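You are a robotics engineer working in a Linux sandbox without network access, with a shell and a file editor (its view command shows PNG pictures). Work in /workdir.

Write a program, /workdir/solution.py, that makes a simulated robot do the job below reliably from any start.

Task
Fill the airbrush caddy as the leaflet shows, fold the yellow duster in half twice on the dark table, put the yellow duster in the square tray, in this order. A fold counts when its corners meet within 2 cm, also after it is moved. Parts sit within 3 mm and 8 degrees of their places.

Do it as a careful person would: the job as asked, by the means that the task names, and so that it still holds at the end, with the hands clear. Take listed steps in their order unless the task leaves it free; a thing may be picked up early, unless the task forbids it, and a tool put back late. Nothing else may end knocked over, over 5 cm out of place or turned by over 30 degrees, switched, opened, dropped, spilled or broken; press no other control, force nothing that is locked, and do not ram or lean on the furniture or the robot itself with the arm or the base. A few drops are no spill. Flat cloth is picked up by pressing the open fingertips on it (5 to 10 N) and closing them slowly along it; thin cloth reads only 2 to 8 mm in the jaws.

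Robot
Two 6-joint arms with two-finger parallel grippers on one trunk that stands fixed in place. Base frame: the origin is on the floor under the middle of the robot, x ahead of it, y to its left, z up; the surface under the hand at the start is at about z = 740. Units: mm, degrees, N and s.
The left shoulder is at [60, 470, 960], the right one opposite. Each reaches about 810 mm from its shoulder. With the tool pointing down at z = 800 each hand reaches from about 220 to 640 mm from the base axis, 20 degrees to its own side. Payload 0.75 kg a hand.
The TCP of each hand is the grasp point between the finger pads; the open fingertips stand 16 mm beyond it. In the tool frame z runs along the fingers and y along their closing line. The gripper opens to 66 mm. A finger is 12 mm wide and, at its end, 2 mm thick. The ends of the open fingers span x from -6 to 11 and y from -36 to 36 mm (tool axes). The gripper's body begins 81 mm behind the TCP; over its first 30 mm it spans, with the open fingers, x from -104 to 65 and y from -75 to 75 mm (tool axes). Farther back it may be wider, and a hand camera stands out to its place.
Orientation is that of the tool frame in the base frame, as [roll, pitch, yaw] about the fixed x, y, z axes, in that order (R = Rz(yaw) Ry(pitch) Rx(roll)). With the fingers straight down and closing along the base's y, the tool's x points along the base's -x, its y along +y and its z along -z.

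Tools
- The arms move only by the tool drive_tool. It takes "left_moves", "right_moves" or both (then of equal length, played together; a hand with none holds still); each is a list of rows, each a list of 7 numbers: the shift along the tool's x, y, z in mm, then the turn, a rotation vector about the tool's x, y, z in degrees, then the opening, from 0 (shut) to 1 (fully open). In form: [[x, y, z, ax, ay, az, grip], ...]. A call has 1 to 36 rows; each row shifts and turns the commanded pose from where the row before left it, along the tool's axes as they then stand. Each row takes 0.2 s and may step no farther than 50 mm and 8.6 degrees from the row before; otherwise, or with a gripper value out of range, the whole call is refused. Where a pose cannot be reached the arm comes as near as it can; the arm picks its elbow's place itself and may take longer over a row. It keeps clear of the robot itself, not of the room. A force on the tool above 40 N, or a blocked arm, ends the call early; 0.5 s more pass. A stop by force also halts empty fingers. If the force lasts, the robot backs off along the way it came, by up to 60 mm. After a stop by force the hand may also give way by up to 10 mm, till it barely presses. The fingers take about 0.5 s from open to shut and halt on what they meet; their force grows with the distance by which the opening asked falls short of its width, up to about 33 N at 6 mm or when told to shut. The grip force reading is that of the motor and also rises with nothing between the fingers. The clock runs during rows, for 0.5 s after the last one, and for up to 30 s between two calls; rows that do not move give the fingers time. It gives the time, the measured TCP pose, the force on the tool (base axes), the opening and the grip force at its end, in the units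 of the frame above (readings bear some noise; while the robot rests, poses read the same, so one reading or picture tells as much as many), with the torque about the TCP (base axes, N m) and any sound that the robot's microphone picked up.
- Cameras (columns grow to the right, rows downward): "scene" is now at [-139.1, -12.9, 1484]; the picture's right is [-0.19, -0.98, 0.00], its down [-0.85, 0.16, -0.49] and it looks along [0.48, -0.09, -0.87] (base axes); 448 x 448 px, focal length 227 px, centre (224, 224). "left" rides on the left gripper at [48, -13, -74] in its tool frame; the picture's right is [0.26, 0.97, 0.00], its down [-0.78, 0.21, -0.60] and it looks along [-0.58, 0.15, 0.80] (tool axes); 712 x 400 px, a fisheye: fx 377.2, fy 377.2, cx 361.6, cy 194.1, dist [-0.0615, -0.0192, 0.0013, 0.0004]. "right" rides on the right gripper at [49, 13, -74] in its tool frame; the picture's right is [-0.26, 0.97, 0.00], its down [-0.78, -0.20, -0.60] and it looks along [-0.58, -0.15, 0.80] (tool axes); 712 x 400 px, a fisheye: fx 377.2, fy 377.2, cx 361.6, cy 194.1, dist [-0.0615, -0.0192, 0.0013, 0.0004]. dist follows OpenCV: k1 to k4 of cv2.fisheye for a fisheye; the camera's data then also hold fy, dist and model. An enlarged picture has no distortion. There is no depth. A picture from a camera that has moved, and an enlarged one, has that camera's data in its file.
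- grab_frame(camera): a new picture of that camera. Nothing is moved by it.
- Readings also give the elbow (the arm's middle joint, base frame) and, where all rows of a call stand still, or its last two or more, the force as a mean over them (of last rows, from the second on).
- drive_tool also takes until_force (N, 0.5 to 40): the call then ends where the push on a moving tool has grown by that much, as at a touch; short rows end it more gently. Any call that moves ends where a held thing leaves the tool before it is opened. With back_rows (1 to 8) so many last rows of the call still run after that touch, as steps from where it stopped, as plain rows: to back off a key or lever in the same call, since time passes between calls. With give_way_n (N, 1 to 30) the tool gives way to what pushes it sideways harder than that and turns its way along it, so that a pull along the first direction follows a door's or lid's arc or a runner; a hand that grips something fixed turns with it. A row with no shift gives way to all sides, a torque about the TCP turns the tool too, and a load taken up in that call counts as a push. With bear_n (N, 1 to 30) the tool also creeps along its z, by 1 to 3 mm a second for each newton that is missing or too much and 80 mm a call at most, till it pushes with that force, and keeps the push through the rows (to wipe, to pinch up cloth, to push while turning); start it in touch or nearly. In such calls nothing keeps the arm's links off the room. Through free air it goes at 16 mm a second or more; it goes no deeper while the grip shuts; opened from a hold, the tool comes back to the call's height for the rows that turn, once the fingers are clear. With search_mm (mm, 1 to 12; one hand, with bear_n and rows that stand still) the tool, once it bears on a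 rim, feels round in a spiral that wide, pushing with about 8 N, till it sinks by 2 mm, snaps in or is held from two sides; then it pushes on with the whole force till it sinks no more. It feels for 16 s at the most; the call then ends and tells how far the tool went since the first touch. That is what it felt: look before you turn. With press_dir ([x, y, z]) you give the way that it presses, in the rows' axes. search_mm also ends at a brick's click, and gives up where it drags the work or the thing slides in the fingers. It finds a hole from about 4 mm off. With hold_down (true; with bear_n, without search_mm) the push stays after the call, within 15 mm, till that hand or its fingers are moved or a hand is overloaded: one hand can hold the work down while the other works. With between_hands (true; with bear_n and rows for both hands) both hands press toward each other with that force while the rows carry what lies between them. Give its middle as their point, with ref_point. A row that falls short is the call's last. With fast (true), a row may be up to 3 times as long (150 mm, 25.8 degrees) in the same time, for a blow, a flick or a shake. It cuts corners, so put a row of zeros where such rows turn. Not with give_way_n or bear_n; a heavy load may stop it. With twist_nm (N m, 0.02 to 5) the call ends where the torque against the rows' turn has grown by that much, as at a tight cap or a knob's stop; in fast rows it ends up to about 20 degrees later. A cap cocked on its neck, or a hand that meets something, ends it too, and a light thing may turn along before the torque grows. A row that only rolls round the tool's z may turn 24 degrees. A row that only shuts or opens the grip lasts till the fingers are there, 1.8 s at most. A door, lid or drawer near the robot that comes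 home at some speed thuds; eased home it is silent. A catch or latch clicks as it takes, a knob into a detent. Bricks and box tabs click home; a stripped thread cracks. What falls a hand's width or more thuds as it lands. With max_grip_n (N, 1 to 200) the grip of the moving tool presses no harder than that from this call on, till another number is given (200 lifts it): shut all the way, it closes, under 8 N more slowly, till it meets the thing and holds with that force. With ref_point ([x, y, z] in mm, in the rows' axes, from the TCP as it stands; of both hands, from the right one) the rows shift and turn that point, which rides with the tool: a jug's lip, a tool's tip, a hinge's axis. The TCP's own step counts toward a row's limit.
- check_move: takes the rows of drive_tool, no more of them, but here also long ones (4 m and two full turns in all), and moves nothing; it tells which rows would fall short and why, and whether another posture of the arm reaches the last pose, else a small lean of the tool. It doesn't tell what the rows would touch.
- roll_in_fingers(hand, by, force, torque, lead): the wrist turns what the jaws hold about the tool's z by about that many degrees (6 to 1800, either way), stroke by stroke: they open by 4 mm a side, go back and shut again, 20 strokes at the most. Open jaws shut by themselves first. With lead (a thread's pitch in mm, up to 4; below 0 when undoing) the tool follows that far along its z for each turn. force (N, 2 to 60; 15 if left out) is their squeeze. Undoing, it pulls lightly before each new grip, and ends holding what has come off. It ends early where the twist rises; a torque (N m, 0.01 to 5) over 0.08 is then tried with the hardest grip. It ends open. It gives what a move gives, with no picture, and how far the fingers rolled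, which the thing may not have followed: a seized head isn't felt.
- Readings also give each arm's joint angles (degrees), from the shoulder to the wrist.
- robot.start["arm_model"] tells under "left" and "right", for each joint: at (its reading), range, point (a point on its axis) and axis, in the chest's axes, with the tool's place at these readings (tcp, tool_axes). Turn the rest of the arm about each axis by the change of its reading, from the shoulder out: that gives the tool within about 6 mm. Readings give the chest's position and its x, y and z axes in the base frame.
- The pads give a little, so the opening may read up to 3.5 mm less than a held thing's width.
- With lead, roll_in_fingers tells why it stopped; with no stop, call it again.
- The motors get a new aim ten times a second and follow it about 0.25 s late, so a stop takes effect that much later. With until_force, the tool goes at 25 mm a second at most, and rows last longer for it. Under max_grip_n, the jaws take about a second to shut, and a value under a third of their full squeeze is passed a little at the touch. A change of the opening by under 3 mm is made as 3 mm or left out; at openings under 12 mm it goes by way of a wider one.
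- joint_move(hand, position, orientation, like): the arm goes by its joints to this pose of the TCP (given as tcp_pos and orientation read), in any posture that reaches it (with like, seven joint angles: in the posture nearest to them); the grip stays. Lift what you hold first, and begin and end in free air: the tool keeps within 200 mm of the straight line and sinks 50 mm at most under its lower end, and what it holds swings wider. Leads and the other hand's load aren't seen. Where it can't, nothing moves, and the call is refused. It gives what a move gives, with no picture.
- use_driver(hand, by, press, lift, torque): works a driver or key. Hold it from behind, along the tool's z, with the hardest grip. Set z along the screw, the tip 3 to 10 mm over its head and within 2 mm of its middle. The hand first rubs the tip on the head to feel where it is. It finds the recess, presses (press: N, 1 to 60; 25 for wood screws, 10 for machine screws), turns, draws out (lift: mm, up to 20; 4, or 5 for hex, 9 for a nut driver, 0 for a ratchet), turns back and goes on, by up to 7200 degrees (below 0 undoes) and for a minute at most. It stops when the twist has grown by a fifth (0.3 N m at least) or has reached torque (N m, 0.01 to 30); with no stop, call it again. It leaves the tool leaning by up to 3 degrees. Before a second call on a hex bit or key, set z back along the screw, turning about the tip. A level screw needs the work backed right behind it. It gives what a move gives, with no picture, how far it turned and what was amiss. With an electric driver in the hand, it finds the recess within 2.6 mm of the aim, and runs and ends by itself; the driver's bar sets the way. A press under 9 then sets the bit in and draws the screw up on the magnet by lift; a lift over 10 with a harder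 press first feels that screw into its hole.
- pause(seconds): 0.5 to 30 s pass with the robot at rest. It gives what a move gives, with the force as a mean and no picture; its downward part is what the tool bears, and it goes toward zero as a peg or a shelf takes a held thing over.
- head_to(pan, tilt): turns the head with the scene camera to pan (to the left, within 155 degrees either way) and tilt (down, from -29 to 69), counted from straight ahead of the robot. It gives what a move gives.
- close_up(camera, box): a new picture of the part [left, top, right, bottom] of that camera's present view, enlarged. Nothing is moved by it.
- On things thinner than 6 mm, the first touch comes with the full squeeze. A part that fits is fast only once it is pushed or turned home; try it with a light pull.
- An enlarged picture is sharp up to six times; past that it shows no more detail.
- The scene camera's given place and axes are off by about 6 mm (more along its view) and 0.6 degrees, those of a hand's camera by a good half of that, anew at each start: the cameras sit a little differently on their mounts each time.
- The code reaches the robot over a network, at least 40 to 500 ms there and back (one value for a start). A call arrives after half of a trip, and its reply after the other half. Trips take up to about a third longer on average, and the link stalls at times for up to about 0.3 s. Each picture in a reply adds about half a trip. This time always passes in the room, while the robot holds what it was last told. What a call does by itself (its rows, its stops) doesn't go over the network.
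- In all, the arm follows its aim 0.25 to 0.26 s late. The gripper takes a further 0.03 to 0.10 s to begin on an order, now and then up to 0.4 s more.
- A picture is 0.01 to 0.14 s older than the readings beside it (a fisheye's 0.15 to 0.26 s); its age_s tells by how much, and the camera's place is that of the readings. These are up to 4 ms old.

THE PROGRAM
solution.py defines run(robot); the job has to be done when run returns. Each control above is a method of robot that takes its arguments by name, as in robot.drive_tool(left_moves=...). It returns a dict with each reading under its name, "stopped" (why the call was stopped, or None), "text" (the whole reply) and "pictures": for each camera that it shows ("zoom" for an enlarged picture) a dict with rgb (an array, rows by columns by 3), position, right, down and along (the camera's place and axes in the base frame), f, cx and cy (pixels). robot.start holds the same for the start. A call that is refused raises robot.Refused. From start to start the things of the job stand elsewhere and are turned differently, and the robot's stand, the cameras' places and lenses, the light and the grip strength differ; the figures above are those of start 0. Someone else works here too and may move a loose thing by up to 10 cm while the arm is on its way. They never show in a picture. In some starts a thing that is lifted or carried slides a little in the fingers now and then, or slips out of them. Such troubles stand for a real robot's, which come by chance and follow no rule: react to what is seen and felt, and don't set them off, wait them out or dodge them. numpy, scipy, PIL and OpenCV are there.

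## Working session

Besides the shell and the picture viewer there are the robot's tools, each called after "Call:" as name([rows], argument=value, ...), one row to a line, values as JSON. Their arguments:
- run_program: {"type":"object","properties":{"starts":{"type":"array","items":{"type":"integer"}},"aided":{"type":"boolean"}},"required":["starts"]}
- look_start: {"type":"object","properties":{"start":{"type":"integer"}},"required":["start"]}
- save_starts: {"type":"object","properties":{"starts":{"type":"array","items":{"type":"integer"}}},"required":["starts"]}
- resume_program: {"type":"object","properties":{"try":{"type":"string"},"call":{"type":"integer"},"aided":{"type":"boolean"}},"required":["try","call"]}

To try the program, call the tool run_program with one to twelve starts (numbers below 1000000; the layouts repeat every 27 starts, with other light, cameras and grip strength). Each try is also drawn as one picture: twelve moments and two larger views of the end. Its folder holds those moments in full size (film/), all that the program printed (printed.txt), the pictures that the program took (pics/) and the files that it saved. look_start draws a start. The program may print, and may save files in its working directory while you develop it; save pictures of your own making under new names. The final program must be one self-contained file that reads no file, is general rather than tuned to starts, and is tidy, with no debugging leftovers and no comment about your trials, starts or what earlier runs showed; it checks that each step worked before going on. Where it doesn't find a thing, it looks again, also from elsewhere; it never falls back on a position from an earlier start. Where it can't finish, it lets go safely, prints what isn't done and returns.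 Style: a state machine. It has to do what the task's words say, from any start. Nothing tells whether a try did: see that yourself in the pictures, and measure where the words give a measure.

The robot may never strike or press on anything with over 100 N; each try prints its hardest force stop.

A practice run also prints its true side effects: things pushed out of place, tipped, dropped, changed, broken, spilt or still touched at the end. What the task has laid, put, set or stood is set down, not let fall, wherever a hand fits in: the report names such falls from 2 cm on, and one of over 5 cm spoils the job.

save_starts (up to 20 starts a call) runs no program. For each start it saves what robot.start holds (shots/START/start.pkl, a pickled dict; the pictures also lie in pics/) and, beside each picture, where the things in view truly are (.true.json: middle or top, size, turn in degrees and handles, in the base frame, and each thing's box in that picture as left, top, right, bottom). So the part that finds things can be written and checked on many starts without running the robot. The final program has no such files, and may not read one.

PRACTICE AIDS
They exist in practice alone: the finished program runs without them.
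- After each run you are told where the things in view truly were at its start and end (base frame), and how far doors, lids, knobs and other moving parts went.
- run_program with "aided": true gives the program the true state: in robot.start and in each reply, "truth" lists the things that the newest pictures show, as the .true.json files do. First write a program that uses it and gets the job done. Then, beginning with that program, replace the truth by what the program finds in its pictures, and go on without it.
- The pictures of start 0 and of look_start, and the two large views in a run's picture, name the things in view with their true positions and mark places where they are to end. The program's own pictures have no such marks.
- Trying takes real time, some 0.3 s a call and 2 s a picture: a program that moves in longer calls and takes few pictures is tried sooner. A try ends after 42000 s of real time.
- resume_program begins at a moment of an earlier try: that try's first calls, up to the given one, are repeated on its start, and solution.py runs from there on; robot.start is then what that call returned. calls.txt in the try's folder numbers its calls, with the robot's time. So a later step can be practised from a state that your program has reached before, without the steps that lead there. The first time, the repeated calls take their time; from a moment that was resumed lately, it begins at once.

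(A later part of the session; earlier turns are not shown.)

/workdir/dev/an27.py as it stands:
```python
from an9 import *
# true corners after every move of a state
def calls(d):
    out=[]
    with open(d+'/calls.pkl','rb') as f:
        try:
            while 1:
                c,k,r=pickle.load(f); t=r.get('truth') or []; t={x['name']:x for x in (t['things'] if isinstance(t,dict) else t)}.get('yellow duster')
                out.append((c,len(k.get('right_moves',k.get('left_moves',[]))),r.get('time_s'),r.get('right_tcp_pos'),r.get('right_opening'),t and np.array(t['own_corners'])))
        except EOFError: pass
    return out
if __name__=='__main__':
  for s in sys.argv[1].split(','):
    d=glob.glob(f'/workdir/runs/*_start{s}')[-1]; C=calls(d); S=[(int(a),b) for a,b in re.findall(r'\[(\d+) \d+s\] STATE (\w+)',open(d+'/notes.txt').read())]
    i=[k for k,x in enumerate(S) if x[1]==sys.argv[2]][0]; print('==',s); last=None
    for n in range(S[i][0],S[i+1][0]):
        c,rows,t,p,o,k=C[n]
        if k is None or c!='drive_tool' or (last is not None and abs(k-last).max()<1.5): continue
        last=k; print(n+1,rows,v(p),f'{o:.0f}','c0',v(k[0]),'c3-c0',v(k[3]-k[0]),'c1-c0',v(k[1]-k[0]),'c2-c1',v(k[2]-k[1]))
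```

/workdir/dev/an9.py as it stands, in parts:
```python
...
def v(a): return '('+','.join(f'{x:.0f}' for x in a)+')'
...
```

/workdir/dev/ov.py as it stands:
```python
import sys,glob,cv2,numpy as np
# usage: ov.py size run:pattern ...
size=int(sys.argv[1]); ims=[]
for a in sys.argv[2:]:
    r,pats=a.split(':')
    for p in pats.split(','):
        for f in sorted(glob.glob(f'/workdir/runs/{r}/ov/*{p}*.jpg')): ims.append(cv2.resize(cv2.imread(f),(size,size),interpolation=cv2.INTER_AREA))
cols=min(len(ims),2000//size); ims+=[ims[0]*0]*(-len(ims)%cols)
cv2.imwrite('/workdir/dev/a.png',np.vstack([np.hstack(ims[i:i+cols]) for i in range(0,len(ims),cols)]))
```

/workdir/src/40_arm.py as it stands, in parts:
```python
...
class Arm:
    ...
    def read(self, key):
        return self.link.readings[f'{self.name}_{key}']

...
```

```bash
cd /workdir/dev; cat > an29.py <<'EOF'
from an27 import *
for s in sys.argv[1].split(','):
    d=glob.glob(f'/workdir/runs/*_start{s}')[-1]; C=calls(d); S=[(int(a),b) for a,b in re.findall(r'\[(\d+) \d+s\] STATE (\w+)',open(d+'/notes.txt').read())]
    i=[k for k,x in enumerate(S) if x[1]=='fold_once'][0]; print('==',s); last=None
    for n in range(S[i][0],S[i+1][0]):
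        c,rows,t,p,o,k=C[n]
        if k is None or c!='drive_tool' or (last is not None and abs(k-last).max()<1.5): continue
        last=k; print(n+1,rows,v(p),f'{o:.1f}','c0',v(k[0]),'c1',v(k[1]),'c3-p',v(k[3]-p),'f',v(k[3]-k[0]),'n',v(k[2]-k[1]))
EOF
python an29.py 6461,6329,6300; python an27.py 6363,6392,6300,6329,5596 fold_again | awk '/==/{n=0} n++<5'; python ov.py 480 041_start6461:1_laid 041_start6329:1_laid 041_start6300:1_laid 041_start6268:1_laid
```

```text
== 6461
92 24 (426,36,996) 65.9 c0 (655,-110,741) c1 (659,151,741) c3-p (-34,-139,-255) f (-263,7,0) n (-263,7,0)
120 13 (416,-58,757) 2.3 c0 (646,-110,741) c1 (649,151,741) c3-p (-23,-31,-16) f (-253,21,0) n (-248,-8,0)
121 7 (412,-61,769) 2.3 c0 (646,-111,741) c1 (649,150,741) c3-p (-20,-33,-15) f (-254,17,13) n (-246,-3,15)
122 26 (446,-128,981) 2.3 c0 (515,-139,749) c1 (445,94,741) c3-p (-18,-36,-13) f (-88,-25,219) n (-8,-12,227)
123 25 (557,-147,1017) 2.3 c0 (597,-171,766) c1 (374,-45,765) c3-p (17,-34,-12) f (-23,-10,239) n (-3,-9,233)
124 25 (581,-126,1016) 2.3 c0 (638,-132,770) c1 (380,-122,762) c3-p (23,-27,-6) f (-34,-21,240) n (-2,-12,240)
125 31 (578,26,864) 2.3 c0 (638,-87,741) c1 (378,-98,741) c3-p (24,-24,-12) f (-36,89,111) n (-3,119,115)
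127 16 (589,13,841) 2.3 c0 (640,-95,741) c1 (379,-91,741) c3-p (21,-28,-6) f (-30,80,94) n (7,99,92)
130 16 (592,-17,819) 2.3 c0 (640,-95,741) c1 (379,-91,741) c3-p (25,-27,-4) f (-23,51,74) n (13,80,69)
131 3 (591,-19,815) 2.3 c0 (640,-95,741) c1 (379,-91,741) c3-p (25,-28,-3) f (-24,48,71) n (13,80,69)
132 3 (592,-19,819) 2.3 c0 (640,-95,741) c1 (379,-91,741) c3-p (24,-29,-4) f (-24,47,74) n (12,82,66)
133 13 (593,-43,802) 2.3 c0 (641,-97,741) c1 (380,-90,741) c3-p (26,-27,-4) f (-22,27,57) n (12,53,43)
134 8 (595,-61,783) 2.3 c0 (642,-105,741) c1 (382,-89,741) c3-p (26,-26,-1) f (-21,18,41) n (10,32,29)
135 3 (593,-62,778) 2.3 c0 (641,-105,741) c1 (382,-89,741) c3-p (26,-27,-1) f (-22,16,36) n (11,32,23)
136 3 (595,-60,783) 2.3 c0 (642,-105,741) c1 (382,-89,741) c3-p (25,-28,-1) f (-22,17,41) n (12,33,21)
139 4 (603,-77,789) 43.7 c0 (641,-105,741) c1 (382,-89,741) c3-p (26,-31,-48) f (-12,-3,0) n (1,7,2)
== 6329
81 27 (491,76,931) 65.9 c0 (655,-160,741) c1 (659,100,741) c3-p (-99,-229,-190) f (-263,7,0) n (-263,7,0)
109 13 (416,-109,757) 4.8 c0 (646,-160,741) c1 (650,100,741) c3-p (-17,-34,-16) f (-247,17,0) n (-251,-6,2)
110 7 (414,-111,770) 2.1 c0 (646,-160,741) c1 (650,101,741) c3-p (-16,-34,-13) f (-248,15,16) n (-248,-4,16)
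111 26 (444,-180,981) 2.1 c0 (518,-189,750) c1 (447,42,741) c3-p (-10,-36,-11) f (-84,-27,220) n (-13,-11,223)
112 26 (555,-196,1016) 2.1 c0 (601,-216,766) c1 (384,-86,762) c3-p (24,-26,-10) f (-22,-7,240) n (-12,-15,232)
113 26 (579,-172,1014) 2.0 c0 (634,-184,768) c1 (377,-158,764) c3-p (31,-18,-6) f (-24,-6,240) n (0,-24,242)
114 32 (579,-22,865) 2.0 c0 (638,-139,741) c1 (377,-148,741) c3-p (35,-12,-7) f (-24,105,117) n (0,121,113)
116 13 (590,-40,838) 2.0 c0 (639,-148,741) c1 (379,-140,741) c3-p (33,-18,-4) f (-16,90,93) n (6,100,90)
119 15 (597,-66,826) 2.0 c0 (639,-150,741) c1 (379,-138,741) c3-p (38,-8,2) f (-4,76,87) n (17,76,70)
120 13 (596,-92,800) 2.0 c0 (640,-151,741) c1 (379,-138,741) c3-p (37,-12,-2) f (-7,47,57) n (15,51,42)
121 13 (595,-110,781) 2.0 c0 (640,-151,741) c1 (380,-138,741) c3-p (38,-11,-1) f (-7,30,39) n (15,33,29)
122 3 (595,-111,781) 2.0 c0 (640,-151,741) c1 (379,-138,741) c3-p (37,-11,-2) f (-8,29,38) n (14,30,24)
125 4 (595,-122,777) 44.0 c0 (640,-151,741) c1 (379,-138,741) c3-p (39,-12,-33) f (-6,16,3) n (9,9,2)
== 6300
160 26 (446,71,934) 66.0 c0 (606,-158,741) c1 (609,100,741) c3-p (-103,-223,-193) f (-263,6,0) n (-262,8,0)
188 13 (364,-108,758) 2.4 c0 (597,-160,741) c1 (602,100,741) c3-p (-15,-33,-16) f (-248,19,1) n (-250,-5,0)
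189 7 (363,-108,776) 2.4 c0 (597,-160,741) c1 (602,100,741) c3-p (-14,-35,-16) f (-248,17,19) n (-247,-4,17)
190 26 (394,-177,987) 2.4 c0 (463,-189,748) c1 (408,34,741) c3-p (-10,-38,-14) f (-79,-26,225) n (-19,-3,224)
191 26 (509,-192,1018) 2.4 c0 (554,-218,764) c1 (330,-97,760) c3-p (25,-30,-11) f (-20,-5,243) n (-5,-2,226)
192 26 (535,-172,1018) 2.4 c0 (588,-166,764) c1 (329,-174,759) c3-p (35,-18,-9) f (-18,-24,245) n (0,-7,240)
193 33 (534,-25,876) 2.2 c0 (584,-144,741) c1 (324,-149,741) c3-p (30,-17,-13) f (-20,102,122) n (4,115,112)
195 10 (540,-48,846) 2.2 c0 (584,-150,741) c1 (324,-145,741) c3-p (34,-15,-9) f (-10,87,96) n (9,100,90)
198 15 (543,-70,829) 2.4 c0 (584,-150,741) c1 (324,-144,741) c3-p (37,-14,-6) f (-4,66,82) n (14,78,71)
199 3 (543,-70,829) 2.4 c0 (584,-150,741) c1 (324,-144,741) c3-p (37,-14,-6) f (-4,66,82) n (14,82,66)
200 3 (543,-71,826) 2.4 c0 (584,-150,741) c1 (324,-144,741) c3-p (38,-14,-6) f (-3,65,79) n (14,81,69)
201 13 (544,-97,799) 2.4 c0 (585,-150,741) c1 (324,-144,741) c3-p (36,-15,-8) f (-5,38,50) n (13,55,42)
202 10 (543,-112,787) 2.4 c0 (585,-151,741) c1 (325,-144,741) c3-p (37,-15,-7) f (-5,24,39) n (12,34,25)
203 3 (543,-114,783) 2.4 c0 (585,-151,741) c1 (325,-144,741) c3-p (37,-15,-8) f (-5,22,34) n (15,32,22)
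207 4 (546,-130,780) 43.9 c0 (585,-152,741) c1 (325,-144,741) c3-p (29,-12,-36) f (-10,10,2) n (1,17,2)
== 6363
129 32 (315,-50,795) 66 c0 (557,-109,741) c3-c0 (-8,13,3) c1-c0 (-261,10,0) c2-c1 (5,12,2)
134 17 (332,-43,756) 8 c0 (556,-110,741) c3-c0 (-7,14,4) c1-c0 (-251,26,0) c2-c1 (4,5,2)
135 7 (331,-49,768) 8 c0 (557,-110,741) c3-c0 (-7,14,3) c1-c0 (-252,20,8) c2-c1 (4,5,4)
136 16 (371,-48,811) 2 c0 (556,-110,741) c3-c0 (-7,14,4) c1-c0 (-257,11,0) c2-c1 (49,18,71)
== 6392
172 32 (316,-98,799) 66 c0 (557,-153,741) c3-c0 (-2,16,3) c1-c0 (-260,9,0) c2-c1 (9,6,2)
177 17 (335,-93,757) 8 c0 (555,-154,741) c3-c0 (-1,16,3) c1-c0 (-249,29,0) c2-c1 (2,-2,2)
178 7 (333,-98,774) 8 c0 (557,-153,741) c3-c0 (-2,16,3) c1-c0 (-249,20,9) c2-c1 (2,-1,4)
179 16 (374,-97,814) 2 c0 (557,-153,741) c3-c0 (-2,17,3) c1-c0 (-258,5,0) c2-c1 (38,30,59)
== 6300
220 31 (341,-97,800) 66 c0 (585,-152,741) c3-c0 (-10,10,2) c1-c0 (-260,8,0) c2-c1 (1,17,2)
224 17 (359,-94,757) 8 c0 (584,-153,741) c3-c0 (-9,11,2) c1-c0 (-254,27,0) c2-c1 (7,12,0)
225 7 (358,-96,772) 3 c0 (584,-153,741) c3-c0 (-9,11,2) c1-c0 (-252,26,5) c2-c1 (7,9,11)
226 17 (396,-96,818) 3 c0 (586,-152,741) c3-c0 (-9,10,2) c1-c0 (-221,20,57) c2-c1 (12,8,7)
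== 6329
138 31 (397,-87,795) 66 c0 (640,-151,741) c3-c0 (-6,16,3) c1-c0 (-261,13,0) c2-c1 (9,9,2)
144 17 (419,-86,756) 7 c0 (641,-151,741) c3-c0 (-5,16,2) c1-c0 (-250,41,0) c2-c1 (2,-2,3)
145 7 (418,-89,772) 7 c0 (641,-151,741) c3-c0 (-5,16,2) c1-c0 (-252,27,10) c2-c1 (4,6,4)
146 17 (456,-91,815) 4 c0 (641,-151,741) c3-c0 (-5,16,3) c1-c0 (-219,30,65) c2-c1 (7,2,4)
== 5596
138 31 (332,-104,795) 66 c0 (575,-158,741) c3-c0 (-6,7,3) c1-c0 (-260,4,0) c2-c1 (6,4,2)
143 18 (350,-97,756) 7 c0 (573,-158,741) c3-c0 (-6,7,3) c1-c0 (-250,22,0) c2-c1 (2,-2,1)
144 7 (349,-98,772) 3 c0 (575,-158,741) c3-c0 (-6,8,3) c1-c0 (-249,20,8) c2-c1 (0,0,10)
145 17 (389,-101,814) 3 c0 (575,-158,741) c3-c0 (-6,8,3) c1-c0 (-211,16,54) c2-c1 (8,-5,10)
```

View /workdir/dev/a.png

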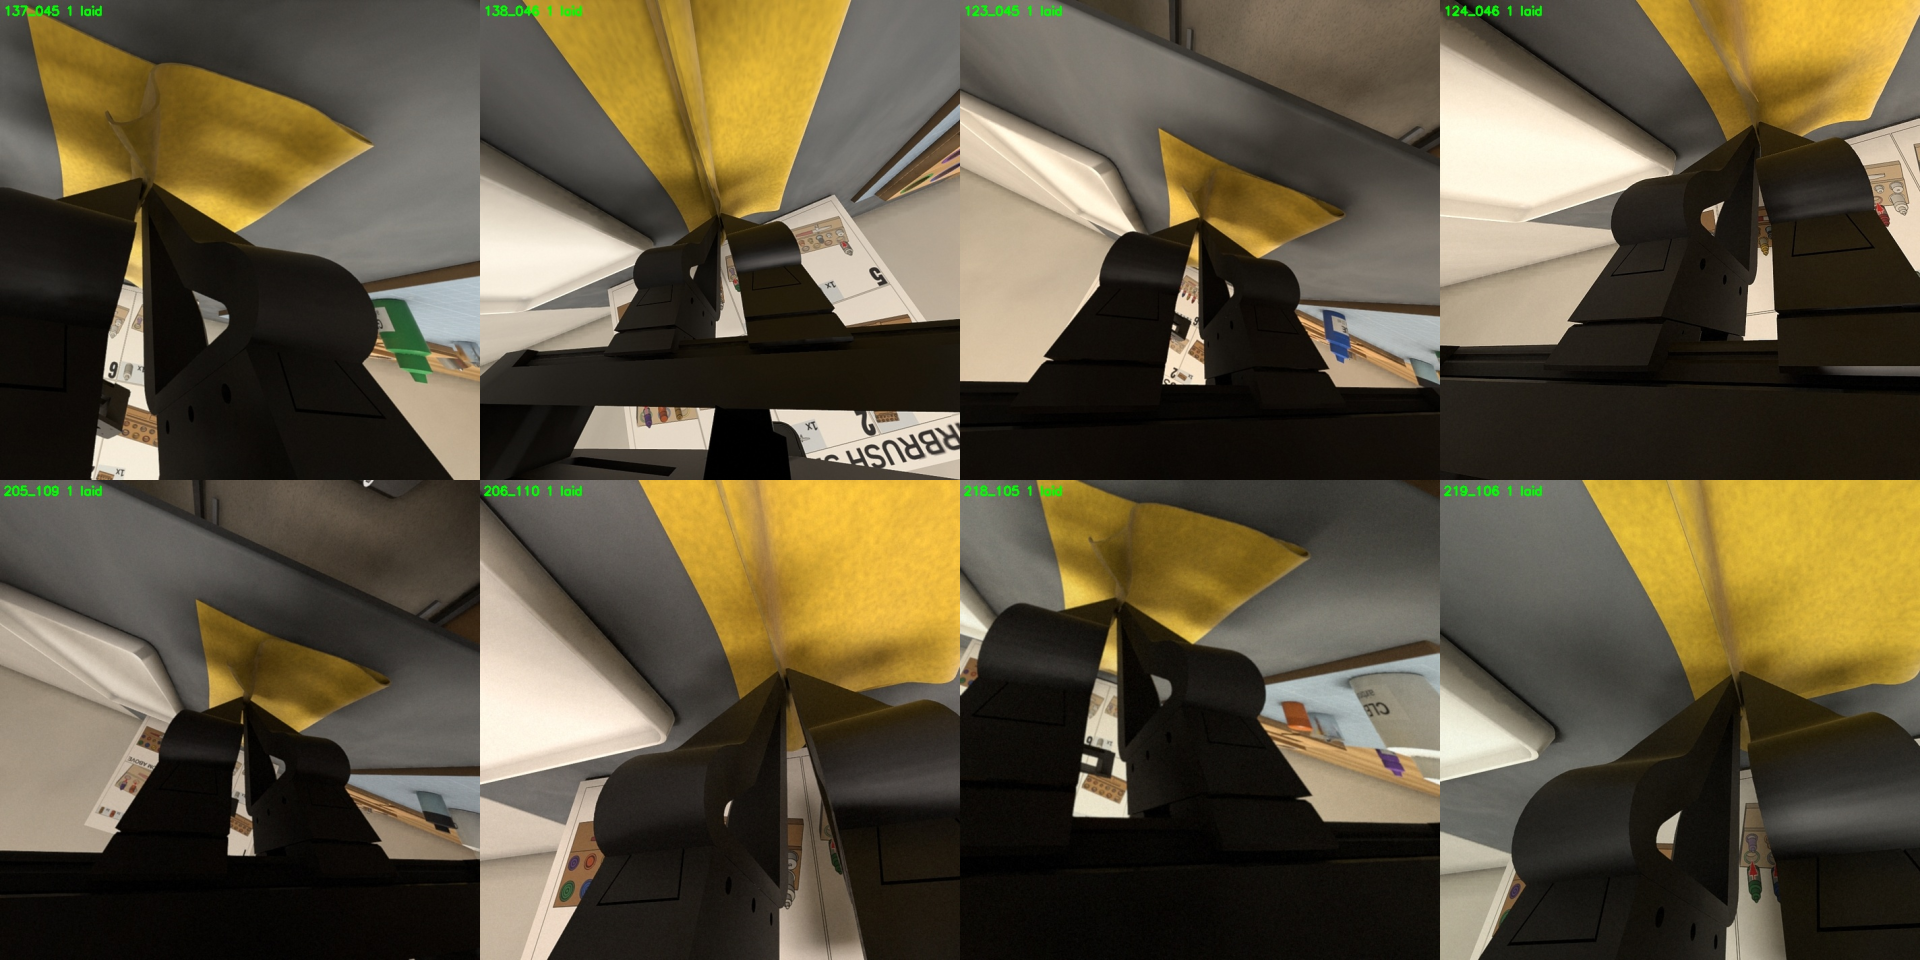

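```bash
cd /workdir; ls; wc src/*.py; cp -r src dev/src_041; cat src/70_cloth.py
```

```text
dev
pics
runs
shots
solution.py
src
start0
   117    392   2825 src/10_geometry.py
   300   1742  13462 src/20_shapes.py
   340   2227  17447 src/30_vision.py
   385   2567  21031 src/35_scene.py
   387   2303  19508 src/40_arm.py
   322   2331  18205 src/50_plan.py
   294   1824  15612 src/60_parts.py
   370   2717  21522 src/70_cloth.py
   248   1135  11240 src/80_job.py
  2763  17238 140852 total


# ------------------------------------------------------ handling the duster

TIP = np.array([3.5, 0, Fingers.TIP])       # the middle of the fingertips

# How an edge is held. The fingers are set down `opening` apart and press with `force`, the one behind higher by
# `rise` (open, nearly shut); they shut with `push` against the drag. The edge falls `tab` ahead of them as they open.
Hold = namedtuple('Hold', 'layers opening rise force push tab')
SINGLE, DOUBLE, FOURFOLD = Hold(1, 35, (1.2, 0), 3, 0, 26), Hold(2, 48, (1.6, 1), 4, 2, 31), Hold(4, 44, (3.2, 2), 4, 2, 35)
def probe(*a): pass  # dev
record, seen, _job, _stage = probe, probe, [0], ['']  # dev


def tips_at(rotation, point):
    """Tool poses that have the fingertips at a point, for a rotation or a stack of them."""
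    T = np.tile(np.eye(4), rotation.shape[:-2] + (1, 1))
    T[..., :3, :3], T[..., :3, 3] = rotation, point - rotation @ TIP
    return T


def tips(arm):
    return carry(arm.T, TIP)


def at_height(points, height):
    """Points moved to a height over the table."""
    return points * (1, 1, 0) + Z * (TABLE_Z + height)


class Pinch:
    """One or two hands that hold an edge of the duster, `inset` from its corners. Their fingers close along `ahead`,
    the way that the edge faces. `sides` tells for each hand whether it is to the left (1) or to the right (-1) of
    that, and `cameras` whether its camera is on its outer (1) or inner side (-1). Points are rows, one for each hand."""
    LEANS = np.arange(-48, 49, 4.0)
    GAP, STEEPEST = 5, 14

    def __init__(self, world, hold, sides, cameras, leans, ahead, inset=0):
        self.world, self.hold, self.arms, self.sides = world, hold, list(sides), np.array(list(sides.values()))
        self.cameras, self.leans, self.ahead, self.inset = cameras, np.array(leans, float), ahead, inset
        self.attitudes, self.span = None, 0
        self.onward = Z * 35        # how much farther the hands have to be able to go from a stance

    @property
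    def tilt(self):
        return np.arctan2(self.hold.rise[0], self.hold.opening) / RAD

    @property
    def across(self):
        return np.cross(Z, self.ahead)

    @property
    def outward(self):
        return np.outer(self.sides, self.across)

    @property
    def poses(self):
        return np.array([arm.T for arm in self.arms])

    @property
    def points(self):
        return np.array([tips(arm) for arm in self.arms])

    def stance(self, points, tilt, play):
        """Tool poses with the fingertips at the points: in reach, clear of each other and near to the last ones.
        They may lean sideways, and differ by about `play` from the wished tilt, which puts the wrist ahead."""
        attitudes = np.array(list(itertools.product(self.LEANS, self.LEANS if play else [tilt])))
        rotations = turn(Z * bearing(self.ahead)) @ hinge(Y, attitudes[:, 1]) @ hinge(X, attitudes[:, 0])
        ranked = []
        for index, (arm, point) in enumerate(zip(self.arms, points)):
            poses = tips_at(rotations @ pointing(-90 * self.sides[index] * self.cameras[index]), point)
            cost = (((attitudes - (self.leans[index], tilt)) / (6 * len(self.arms), play or 1)) ** 2).sum(1)
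            cost += posture_cost(arm, poses) + posture_cost(arm, shifted(poses, self.onward))
            if self.attitudes is not None:
                cost += (((attitudes - self.attitudes[index]) / 20) ** 2).sum(1)
            order, cloud = np.argsort(cost)[:min(150, np.isfinite(cost).sum())], hand_cloud(arm, max(arm.opening, 10))
            if len(order):
                gap = self.world.clearance(shifted(poses[order], Z * 6), cloud, off_walls=8)
                cost[order] += np.maximum(8 - gap, 0) ** 2 / 8
                order = order[gap > 2.5]
            ranked.append([(cost[k], attitudes[k], poses[k], carry(poses[k], cloud)) for k in order])
        for choice in sorted(itertools.product(*ranked), key=lambda choice: sum(option[0] for option in choice))[:3000]:
            _, attitudes, poses, clouds = zip(*choice)
            if len(clouds) == 1 or cKDTree(clouds[0]).query(clouds[1], distance_upper_bound=22)[0].min() > 22:
                self.attitudes = np.array(attitudes)
                return np.array(poses)
        raise Trouble('the hands do not reach the duster')

    def through(self, stances, pace=0.4, opening=None, free=True):
        """Take the hands through stances, without a halt between them."""
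        tip = pose(position=TIP)
        ways = np.array([self.poses, *stances]).swapaxes(0, 1) @ tip
        twists = np.array([list(map(twist_between, way, way[1:])) for way in ways])
        marks = np.r_[0, np.cumsum(np.maximum(norm(twists[..., :3]) / 45, norm(twists[..., 3:]) / 8).max(0) + 0.01)]
        shares = np.interp(eased(int(2 + 1.5 * marks[-1] / pace)) * marks[-1], marks, np.arange(len(marks)))
        legs = np.minimum(shares.astype(int), len(stances) - 1)
        routes = [[twisted(way[leg], twist[leg] * (share - leg)) for leg, share in zip(legs, shares)] for way, twist in zip(ways, twists)]
        drive({arm: arm.route(route @ inverse(tip)) for arm, route in zip(self.arms, routes)}, opening, free)
        note('through', self.attitudes.ravel(), *[np.r_[tips(arm) - way[-1, :3, 3], arm.opening] for arm, way in zip(self.arms, ways)])  # dev

    def way_to(self, start, end, turned=0, play=20):
        """Stances from one set of points to another, whose line and the fingers turn by an angle on the way."""
        count = int(max(norm(end - start).max() / 45, abs(turned) / 12)) + 1
        stances, spokes = [], start - start.mean(0)
        rest = end - start.mean(0) - spokes @ turn(Z * turned).T
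        for share in np.arange(1, count + 1) / count:
            self.ahead = turn(Z * turned / count) @ self.ahead
            stances.append(self.stance(start.mean(0) + spokes @ turn(Z * turned * share).T + rest * share, 0, play))
        return stances

    def go(self, *waypoints, turned=0, play=20, pace=0.4):
        """Carry the edge through sets of points; on the last leg the fingers turn by an angle."""
        stops = [self.points, *waypoints]
        self.through([stance for start, end in zip(stops, waypoints)
                      for stance in self.way_to(start, end, turned * (end is waypoints[-1]), play)], pace)
        self.check_hold()

    def settle(self, points, within=2):
        settle(dict(zip(self.arms, points)), TIP, within, 2, 1)

    def check_hold(self):
        if min(arm.opening for arm in self.arms) < 0.4:
            raise Trouble('the duster is not in the fingers')

    def standing(self, T, point, opening):
        """A tool pose, shifted so that the fingertip ahead stands with its inner edge at a point."""
        side = np.sign(T[:3, 1] @ self.ahead)
        T = tips_at(T[:3, :3], point - T[:3, 1] * side * opening / 2)
        sole = carry(T, [(x, side * (opening / 2 + y), Fingers.TIP) for x in (-2, 9) for y in (0, 2)])
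        return shifted(T, Z * (point[2] - sole[:, 2].min()))

    def footing(self, edges):
        """Tool poses with the open fingers astride points of the edge, the one ahead just outside of it."""
        opening = self.hold.opening
        middles = at_height(edges + self.ahead * (self.GAP - opening / 2), 2 + self.hold.rise[0] / 2)
        return np.array([self.standing(T, at_height(edge + self.ahead * self.GAP, 0), opening)
                         for T, edge in zip(self.stance(middles, self.tilt, 0), edges)])

    def edge_in(self, view, edge, within):
        """Where a view shows the edge, on the line along `ahead` through a point that is near to it."""
        offsets = cloth_rim(view, edge, within + 10) - edge
        beyond = (offsets @ self.ahead)[abs(offsets @ self.across) < 9].max(initial=-99)
        if abs(beyond) > within:
            raise Trouble("the duster's edge is not where it was seen")
        return edge + self.ahead * beyond

    def edge_seen(self, arm, edge, outward):
        """Where exactly to take the edge, as the hand camera sees it and, if that is in its view, the corner."""
        edge = at_height(edge, self.hold.layers)
        view, corner = arm.look(frame_at(edge + outward * self.inset / 2, 35 + self.inset / 2)), edge + outward * self.inset
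        before = edge  # dev
        if self.inset and view.visible(corner + np.outer((0, 4, 8), self.ahead + outward), []).all():
            corner = cloth_corner(view, corner, self.ahead + outward, 22)
            edge = edge + outward * ((corner - edge) @ outward - self.inset)
        edge = self.edge_in(view, edge, 30)
        mark(view, 'edge', [before, edge, edge + outward * self.inset]); note('edge', arm.name, edge - before)  # dev
        return edge

    def take(self, corners):
        """Pinch the edge and lift it a little. Gives the points at which it was taken."""
        edges = corners - self.outward * self.inset
        footing = self.footing(edges)
        for arm, T in zip(self.arms, shifted(footing, -footing[:, :3, 2] * 40)):
            travel(self.world, arm, T, arm.WIDEST)
        edges = np.array([self.edge_seen(*each) for each in zip(self.arms, edges, self.outward)])
        over = shifted(self.footing(edges), Z * (8 + self.hold.layers))
        self.through([shifted(over, Z)], 0.3, self.hold.opening)
        for arm, T in zip(self.arms, over):
            arm.settle(T, TIP, tries=0)
        self.settle((over @ np.r_[TIP, 1])[:, :3], 1.2)
        self.leans, self.span = self.attitudes[:, 0], norm(edges[0] - edges[-1])
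        record(_job[0], f'{_stage[0]} before', dict(edges=edges, set=dict(lean=self.leans[0])))  # dev
        self.scoop(at_height(edges + self.ahead * self.GAP, 0))
        self.through([shifted(self.poses, Z * 20)], 0.15, 0, False)
        self.onward = Z * 5
        self.check_hold()
        return edges

    def press(self, poses, force):
        """Set the fingertips down at poses and press them on."""
        drive({arm: np.vstack([arm.route(straight(arm.T, T, count=3)), arm.pushing([T], -Z * force)])
               for arm, T in zip(self.arms, poses)}, free=False, max_grip_n=200)
        note('press', *[np.r_[tips(arm) - carry(T, TIP), arm.read('wrist_force')] for arm, T in zip(self.arms, poses)])  # dev

    def shutting(self, arm, start, widths):
        """The poses of a hand whose finger ahead goes the whole way while the jaws shut. It tilts so that both
        fingertips stay down, as far as the arm's joints allow."""
        rises = np.interp(widths, (12, self.hold.opening), self.hold.rise[::-1])
        tilts = np.clip(np.arctan2(rises, np.maximum(widths, 1)) / RAD, self.tilt, self.STEEPEST) - self.tilt
        for most in np.linspace(tilts[-1], 0, 6):
            poses = np.array([self.standing(pose(turn(self.across * min(tilt, most))) @ arm.T,
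                                            start - self.ahead * (self.hold.opening - max(width, 3)), width)
                              for width, tilt in zip(widths, tilts)])
            if (arm.margin(arm.calibration.joints(poses)) > (0, 0.5, 1, 0, 7, 0)).all():
                break
        note('tilts', self.tilt, most, arm.calibration.joints(poses)[[0, -1]].round().ravel())  # dev
        return poses

    def scoop(self, starts):
        """Press the fingertips down and close them slowly, so that the one ahead raises the edge."""
        hold, row = self.hold, 0
        widths = np.r_[np.linspace(hold.opening, 0, int(hold.opening / 3.3) + 1), 0, 0]
        ways = np.array([self.shutting(arm, start, widths) for arm, start in zip(self.arms, starts)])
        for _ in range(3):
            self.press(ways[:, row], hold.force)
            routes = {arm: arm.pushing(way[row + 1:], -Z * hold.force - self.ahead * hold.push) for arm, way in zip(self.arms, ways)}
            if not drive(routes, widths[row + 1:], free=False, expect_stop=True):
                break
            row = min(np.argmax(widths < min(arm.opening for arm in self.arms) + 1), len(widths) - 2)
        note('closed', *[np.r_[tips(arm) - carry(way[-1], TIP), arm.read('wrist_force'), arm.opening, arm.read('grasp_force')] for arm, way in zip(self.arms, ways)])  # dev

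    def left_behind(self, head, edge):
        """Whether some of the cloth still lies where the edge has been taken from."""
        view = head.glance(frame_at(edge - self.ahead * 30, 90))
        offsets = cloth_rim(view, edge, 120) - edge
        inward = -(offsets @ self.ahead)[abs(offsets @ self.outward[0] - 25) < 22].max(initial=-120)
        mark(view, 'under', [edge, edge - self.ahead * inward]); note('under', inward); record(_job[0], '2 taken', dict(under=inward))  # dev
        return inward < 55

    def corners_near(self, corners):
        """The corners that lie ahead, as far as the hand cameras show them. One on the outer side of its hand
        sees only the edge next to the corner."""
        corners = corners.copy()
        for index, (arm, outward, camera) in enumerate(zip(self.arms, self.outward, self.cameras)):
            spot = corners[index] - outward * 70 * (camera > 0)
            view = arm.look(frame_at(spot, 35))
            before = corners[index].copy()  # dev
            with suppress(Trouble):
                corners[index] += (self.edge_in(view, spot, 22) if camera > 0 else cloth_corner(view, spot, self.ahead + outward, 25)) - spot
            mark(view, 'corner', [spot, spot + corners[index] - before]); note('corner', arm.name, corners[index], corners[index] - before)  # dev
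        return corners

    def over(self, corners, short, height):
        """Where the fingertips are when the held corners are a little short of others, with the edge just taut."""
        points = at_height(corners - self.outward * self.inset - self.ahead * (self.hold.tab + short), height)
        return points.mean(0) + unit(points - points.mean(0)) * (self.span + 4) / 2

    def lay_on(self, corners, radius, lead, drop, allowance):
        """Bring the held corners over the ones that lie ahead and let them go from the height `drop`.
        The layers do not slide on each other, so where the corners end is decided on the way down: the hands
        keep `lead` ahead of a slope of 45 degrees, and are off by `allowance` for the way that the corners fall.
        Gives the points at which the fingers opened."""
        thickness, tab = 4 * self.hold.layers, self.hold.tab
        self.go(self.over(corners + allowance, radius - tab, radius - tab + 2),
                self.over(corners + allowance, 90 - lead, thickness + 85), play=12, pace=0.3)
        corners = self.corners_near(corners)
        if len(self.arms) > 1:
            self.ahead = unit(np.cross(self.sides @ corners, Z))
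        self.onward = self.ahead * 24 + Z * 10
        for height in (66, 40):
            goals = self.over(corners + allowance, height - lead, thickness + height)
            self.go(goals, play=8, pace=0.12)
            if height > 50:
                self.settle(goals)
        goals = self.over(corners + allowance, 4.5, thickness + drop)
        self.go(goals + Z * 3 - self.ahead * 2, play=8, pace=0.15)
        self.settle(goals)
        probe('laid', self.arms, dict(corners=corners, goals=goals, attitudes=self.attitudes))  # dev
        self.let_go()
        return goals

    def let_go(self):
        """Open the finger ahead, so that the edge falls that way."""
        widths = np.linspace(0, 44, 4)[1:]
        along = Z * abs(self.poses[:, 2:3, 1]) + self.ahead * 0.6
        ways = [np.array([shifted(T, way * (width - 4) / 2) for width in widths]) for T, way in zip(self.poses, along)]
        drive({arm: arm.route(way) for arm, way in zip(self.arms, ways)}, widths, False)
        self.onward = Z * 5
        self.through([shifted(self.poses, Z * 18)], 0.2)

    def smooth(self, points):
        """Stroke out the ridge that the fingers have left in the edge: set them down astride of it and open them."""
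        widths, points = np.linspace(43, Arm.WIDEST, 8), at_height(points, 3)
        record(_job[0], '2 left')  # dev
        self.through(self.way_to(self.points, at_height(points, 45), 90, play=6), opening=widths[0])
        poses = np.array([self.standing(T, point + self.ahead * widths[0] / 2, widths[0])
                          for T, point in zip(self.stance(points, 0, 0), points)])
        self.through([shifted(poses, Z * 9)], 0.2)
        self.press(poses, 2)
        drive({arm: arm.pushing([T] * len(widths), -Z * 2) for arm, T in zip(self.arms, poses)}, widths, False)
        self.through([shifted(self.poses, Z * 22)], 0.2)

    def leave(self):
        up = self.points + Z * 30
        aside = up + Z * 30 + [Y * 70 * arm.side for arm in self.arms]
        self.through(self.way_to(self.points, up, play=8) + self.way_to(up, aside, play=8))


def trailing_corners(head, edge, ahead, width, height):
    """The right and the left corner of an edge that has been laid down, as far as the scene camera shows them."""
    view = head.glance(frame_at(at_height(edge, 0), width / 2 + 50))
    outwards = np.outer((-1, 1), np.cross(Z, ahead))
    corners = at_height(edge + outwards * width / 2, height)
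    for index, outward in enumerate(outwards):
        before = corners[index].copy()  # dev
        with suppress(Trouble):
            corners[index] = cloth_corner(view, corners[index], ahead + outward, 55)
        mark(view, 'corner', [before, corners[index]]); note('corner', 'head', corners[index], corners[index] - before)  # dev
    return corners


def fold_once(world, head, left, right):
    """Take the duster up by its near edge, turn it, lay half of it down and the other half on that."""
    duster, hang = world.duster, 238
    length, width = norm(duster.span), duster.width
    pinch = Pinch(world, SINGLE, {left: -1, right: 1}, (1, -1), (20, 4), unit(duster.span), 44)
    pinch.take(duster.corners[[3, 0]])

    edge = np.array([max(world.table_edge + 12 + width / 2, 422),
                     np.clip(-160, world.tray.middle[1] + 141, world.board_edge - 8 - length / 2), 0])
    spokes, turned = np.outer((-1, 1), X) * pinch.span / 2, wrap(-90 - bearing(pinch.ahead))
    high = at_height(edge - Y * 15, length)
    pinch.go(at_height(pinch.points, 110), high - X * 40 + Y * 60 + spokes @ turn(-Z * turned).T, high + spokes, turned=turned)
    way = [(5, hang), (45, hang - 22), (57, hang - 32), (length / 2 + 8, hang - length / 2 + 6)]
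    pinch.go(*[at_height(edge + Y * behind + spokes, height) for behind, height in way], pace=0.3)
    record(_job[0], '1 half down')  # dev
    pinch.lay_on(trailing_corners(head, edge, -Y, width, 1), length / 2, lead=16, drop=20, allowance=np.array([(3, 15, 0), (3, 3, 0)]))
    pinch.leave()


def take_both_layers(pinch, head, corner):
    """Take the end of the halved duster; put it back and try again where the lower layer stays down."""
    for _ in range(4):
        edge, = pinch.take(corner[None])
        pinch.go(at_height(edge - pinch.ahead * 76, 60)[None], play=8, pace=0.25)
        if not pinch.left_behind(head, edge):
            return edge
        pinch.go(at_height(edge - pinch.ahead * pinch.hold.tab, 18)[None], play=8, pace=0.25)
        pinch.let_go()
        corner = edge + pinch.outward[0] * pinch.inset
    raise Trouble('only one layer of the duster comes into the fingers')


def fold_again(world, head, right):
    """Take the halved duster up by the middle of its near end, draw it out flat over the table's edge, and lay the
    held half on the other."""
    duster, hang, towing = world.duster, 243, 100
    length = norm(duster.span)
    pinch = Pinch(world, DOUBLE, {right: 1}, (-1,), (-4,), unit(duster.span), 56)
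    y = max(take_both_layers(pinch, head, duster.corners[0])[1], world.tray.middle[1] + 215)

    before, edge = np.array([[world.table_edge - 42, y, 0]]), np.array([[max(world.table_edge + 35, 335), y, 0]])
    pinch.go(at_height(pinch.points, 130), at_height(before, length + 15), turned=wrap(180 - bearing(pinch.ahead)), pace=0.35)
    pinch.go(at_height(before, towing), at_height(edge + X * (hang + 48 - towing), towing), pace=0.3)
    record(_job[0], '2 towed')  # dev
    pinch.go(at_height(edge + X * (length / 2 + 8), hang - length / 2 + 6), pace=0.3)
    record(_job[0], '2 half down')  # dev
    crease, corner = trailing_corners(head, edge[0] + X * 15, -X, duster.width, 3)
    pinch.ahead = towards(180 + np.clip(bearing(corner - crease) + 90, -14, 5))
    laid = pinch.lay_on(corner[None], length / 2, lead=21, drop=16, allowance=np.array([5, 2, 0]))
    pinch.smooth(laid + pinch.ahead * 15)
    pinch.leave()


def stow(world, right):
    """Take the folded duster by its last fold, swing it round and draw it into the tray."""
    tray, duster = world.tray, world.duster
    pinch = Pinch(world, FOURFOLD, {right: -1}, (1,), (0,), -unit(duster.span))
    pinch.take(duster.edge_near(duster.corners.mean(0), pinch.ahead)[None])
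    turned = (bearing(tray.T[:3, 0]) - bearing(pinch.ahead) + 45) % 90 - 135
    radius, ahead = norm(duster.span) / 2 - FOURFOLD.tab + 4, pinch.ahead
    for third in (1, 2, 3):
        spoke = turn(Z * turned * third / 3) @ ahead * (radius + 12 + 10 * third)
        pinch.go(at_height(duster.middle + spoke, 24 + 6 * third)[None], turned=turned / 3, pace=0.25)
    goal = at_height(tray.middle + pinch.ahead * radius, Tray.FLOOR + 16)[None]
    pinch.go(at_height(goal - pinch.ahead * 40, 42), pace=0.3)
    pinch.go(goal, play=12, pace=0.25)
    record(_job[0], '3 laid')  # dev
    pinch.let_go()
    pinch.leave()
```

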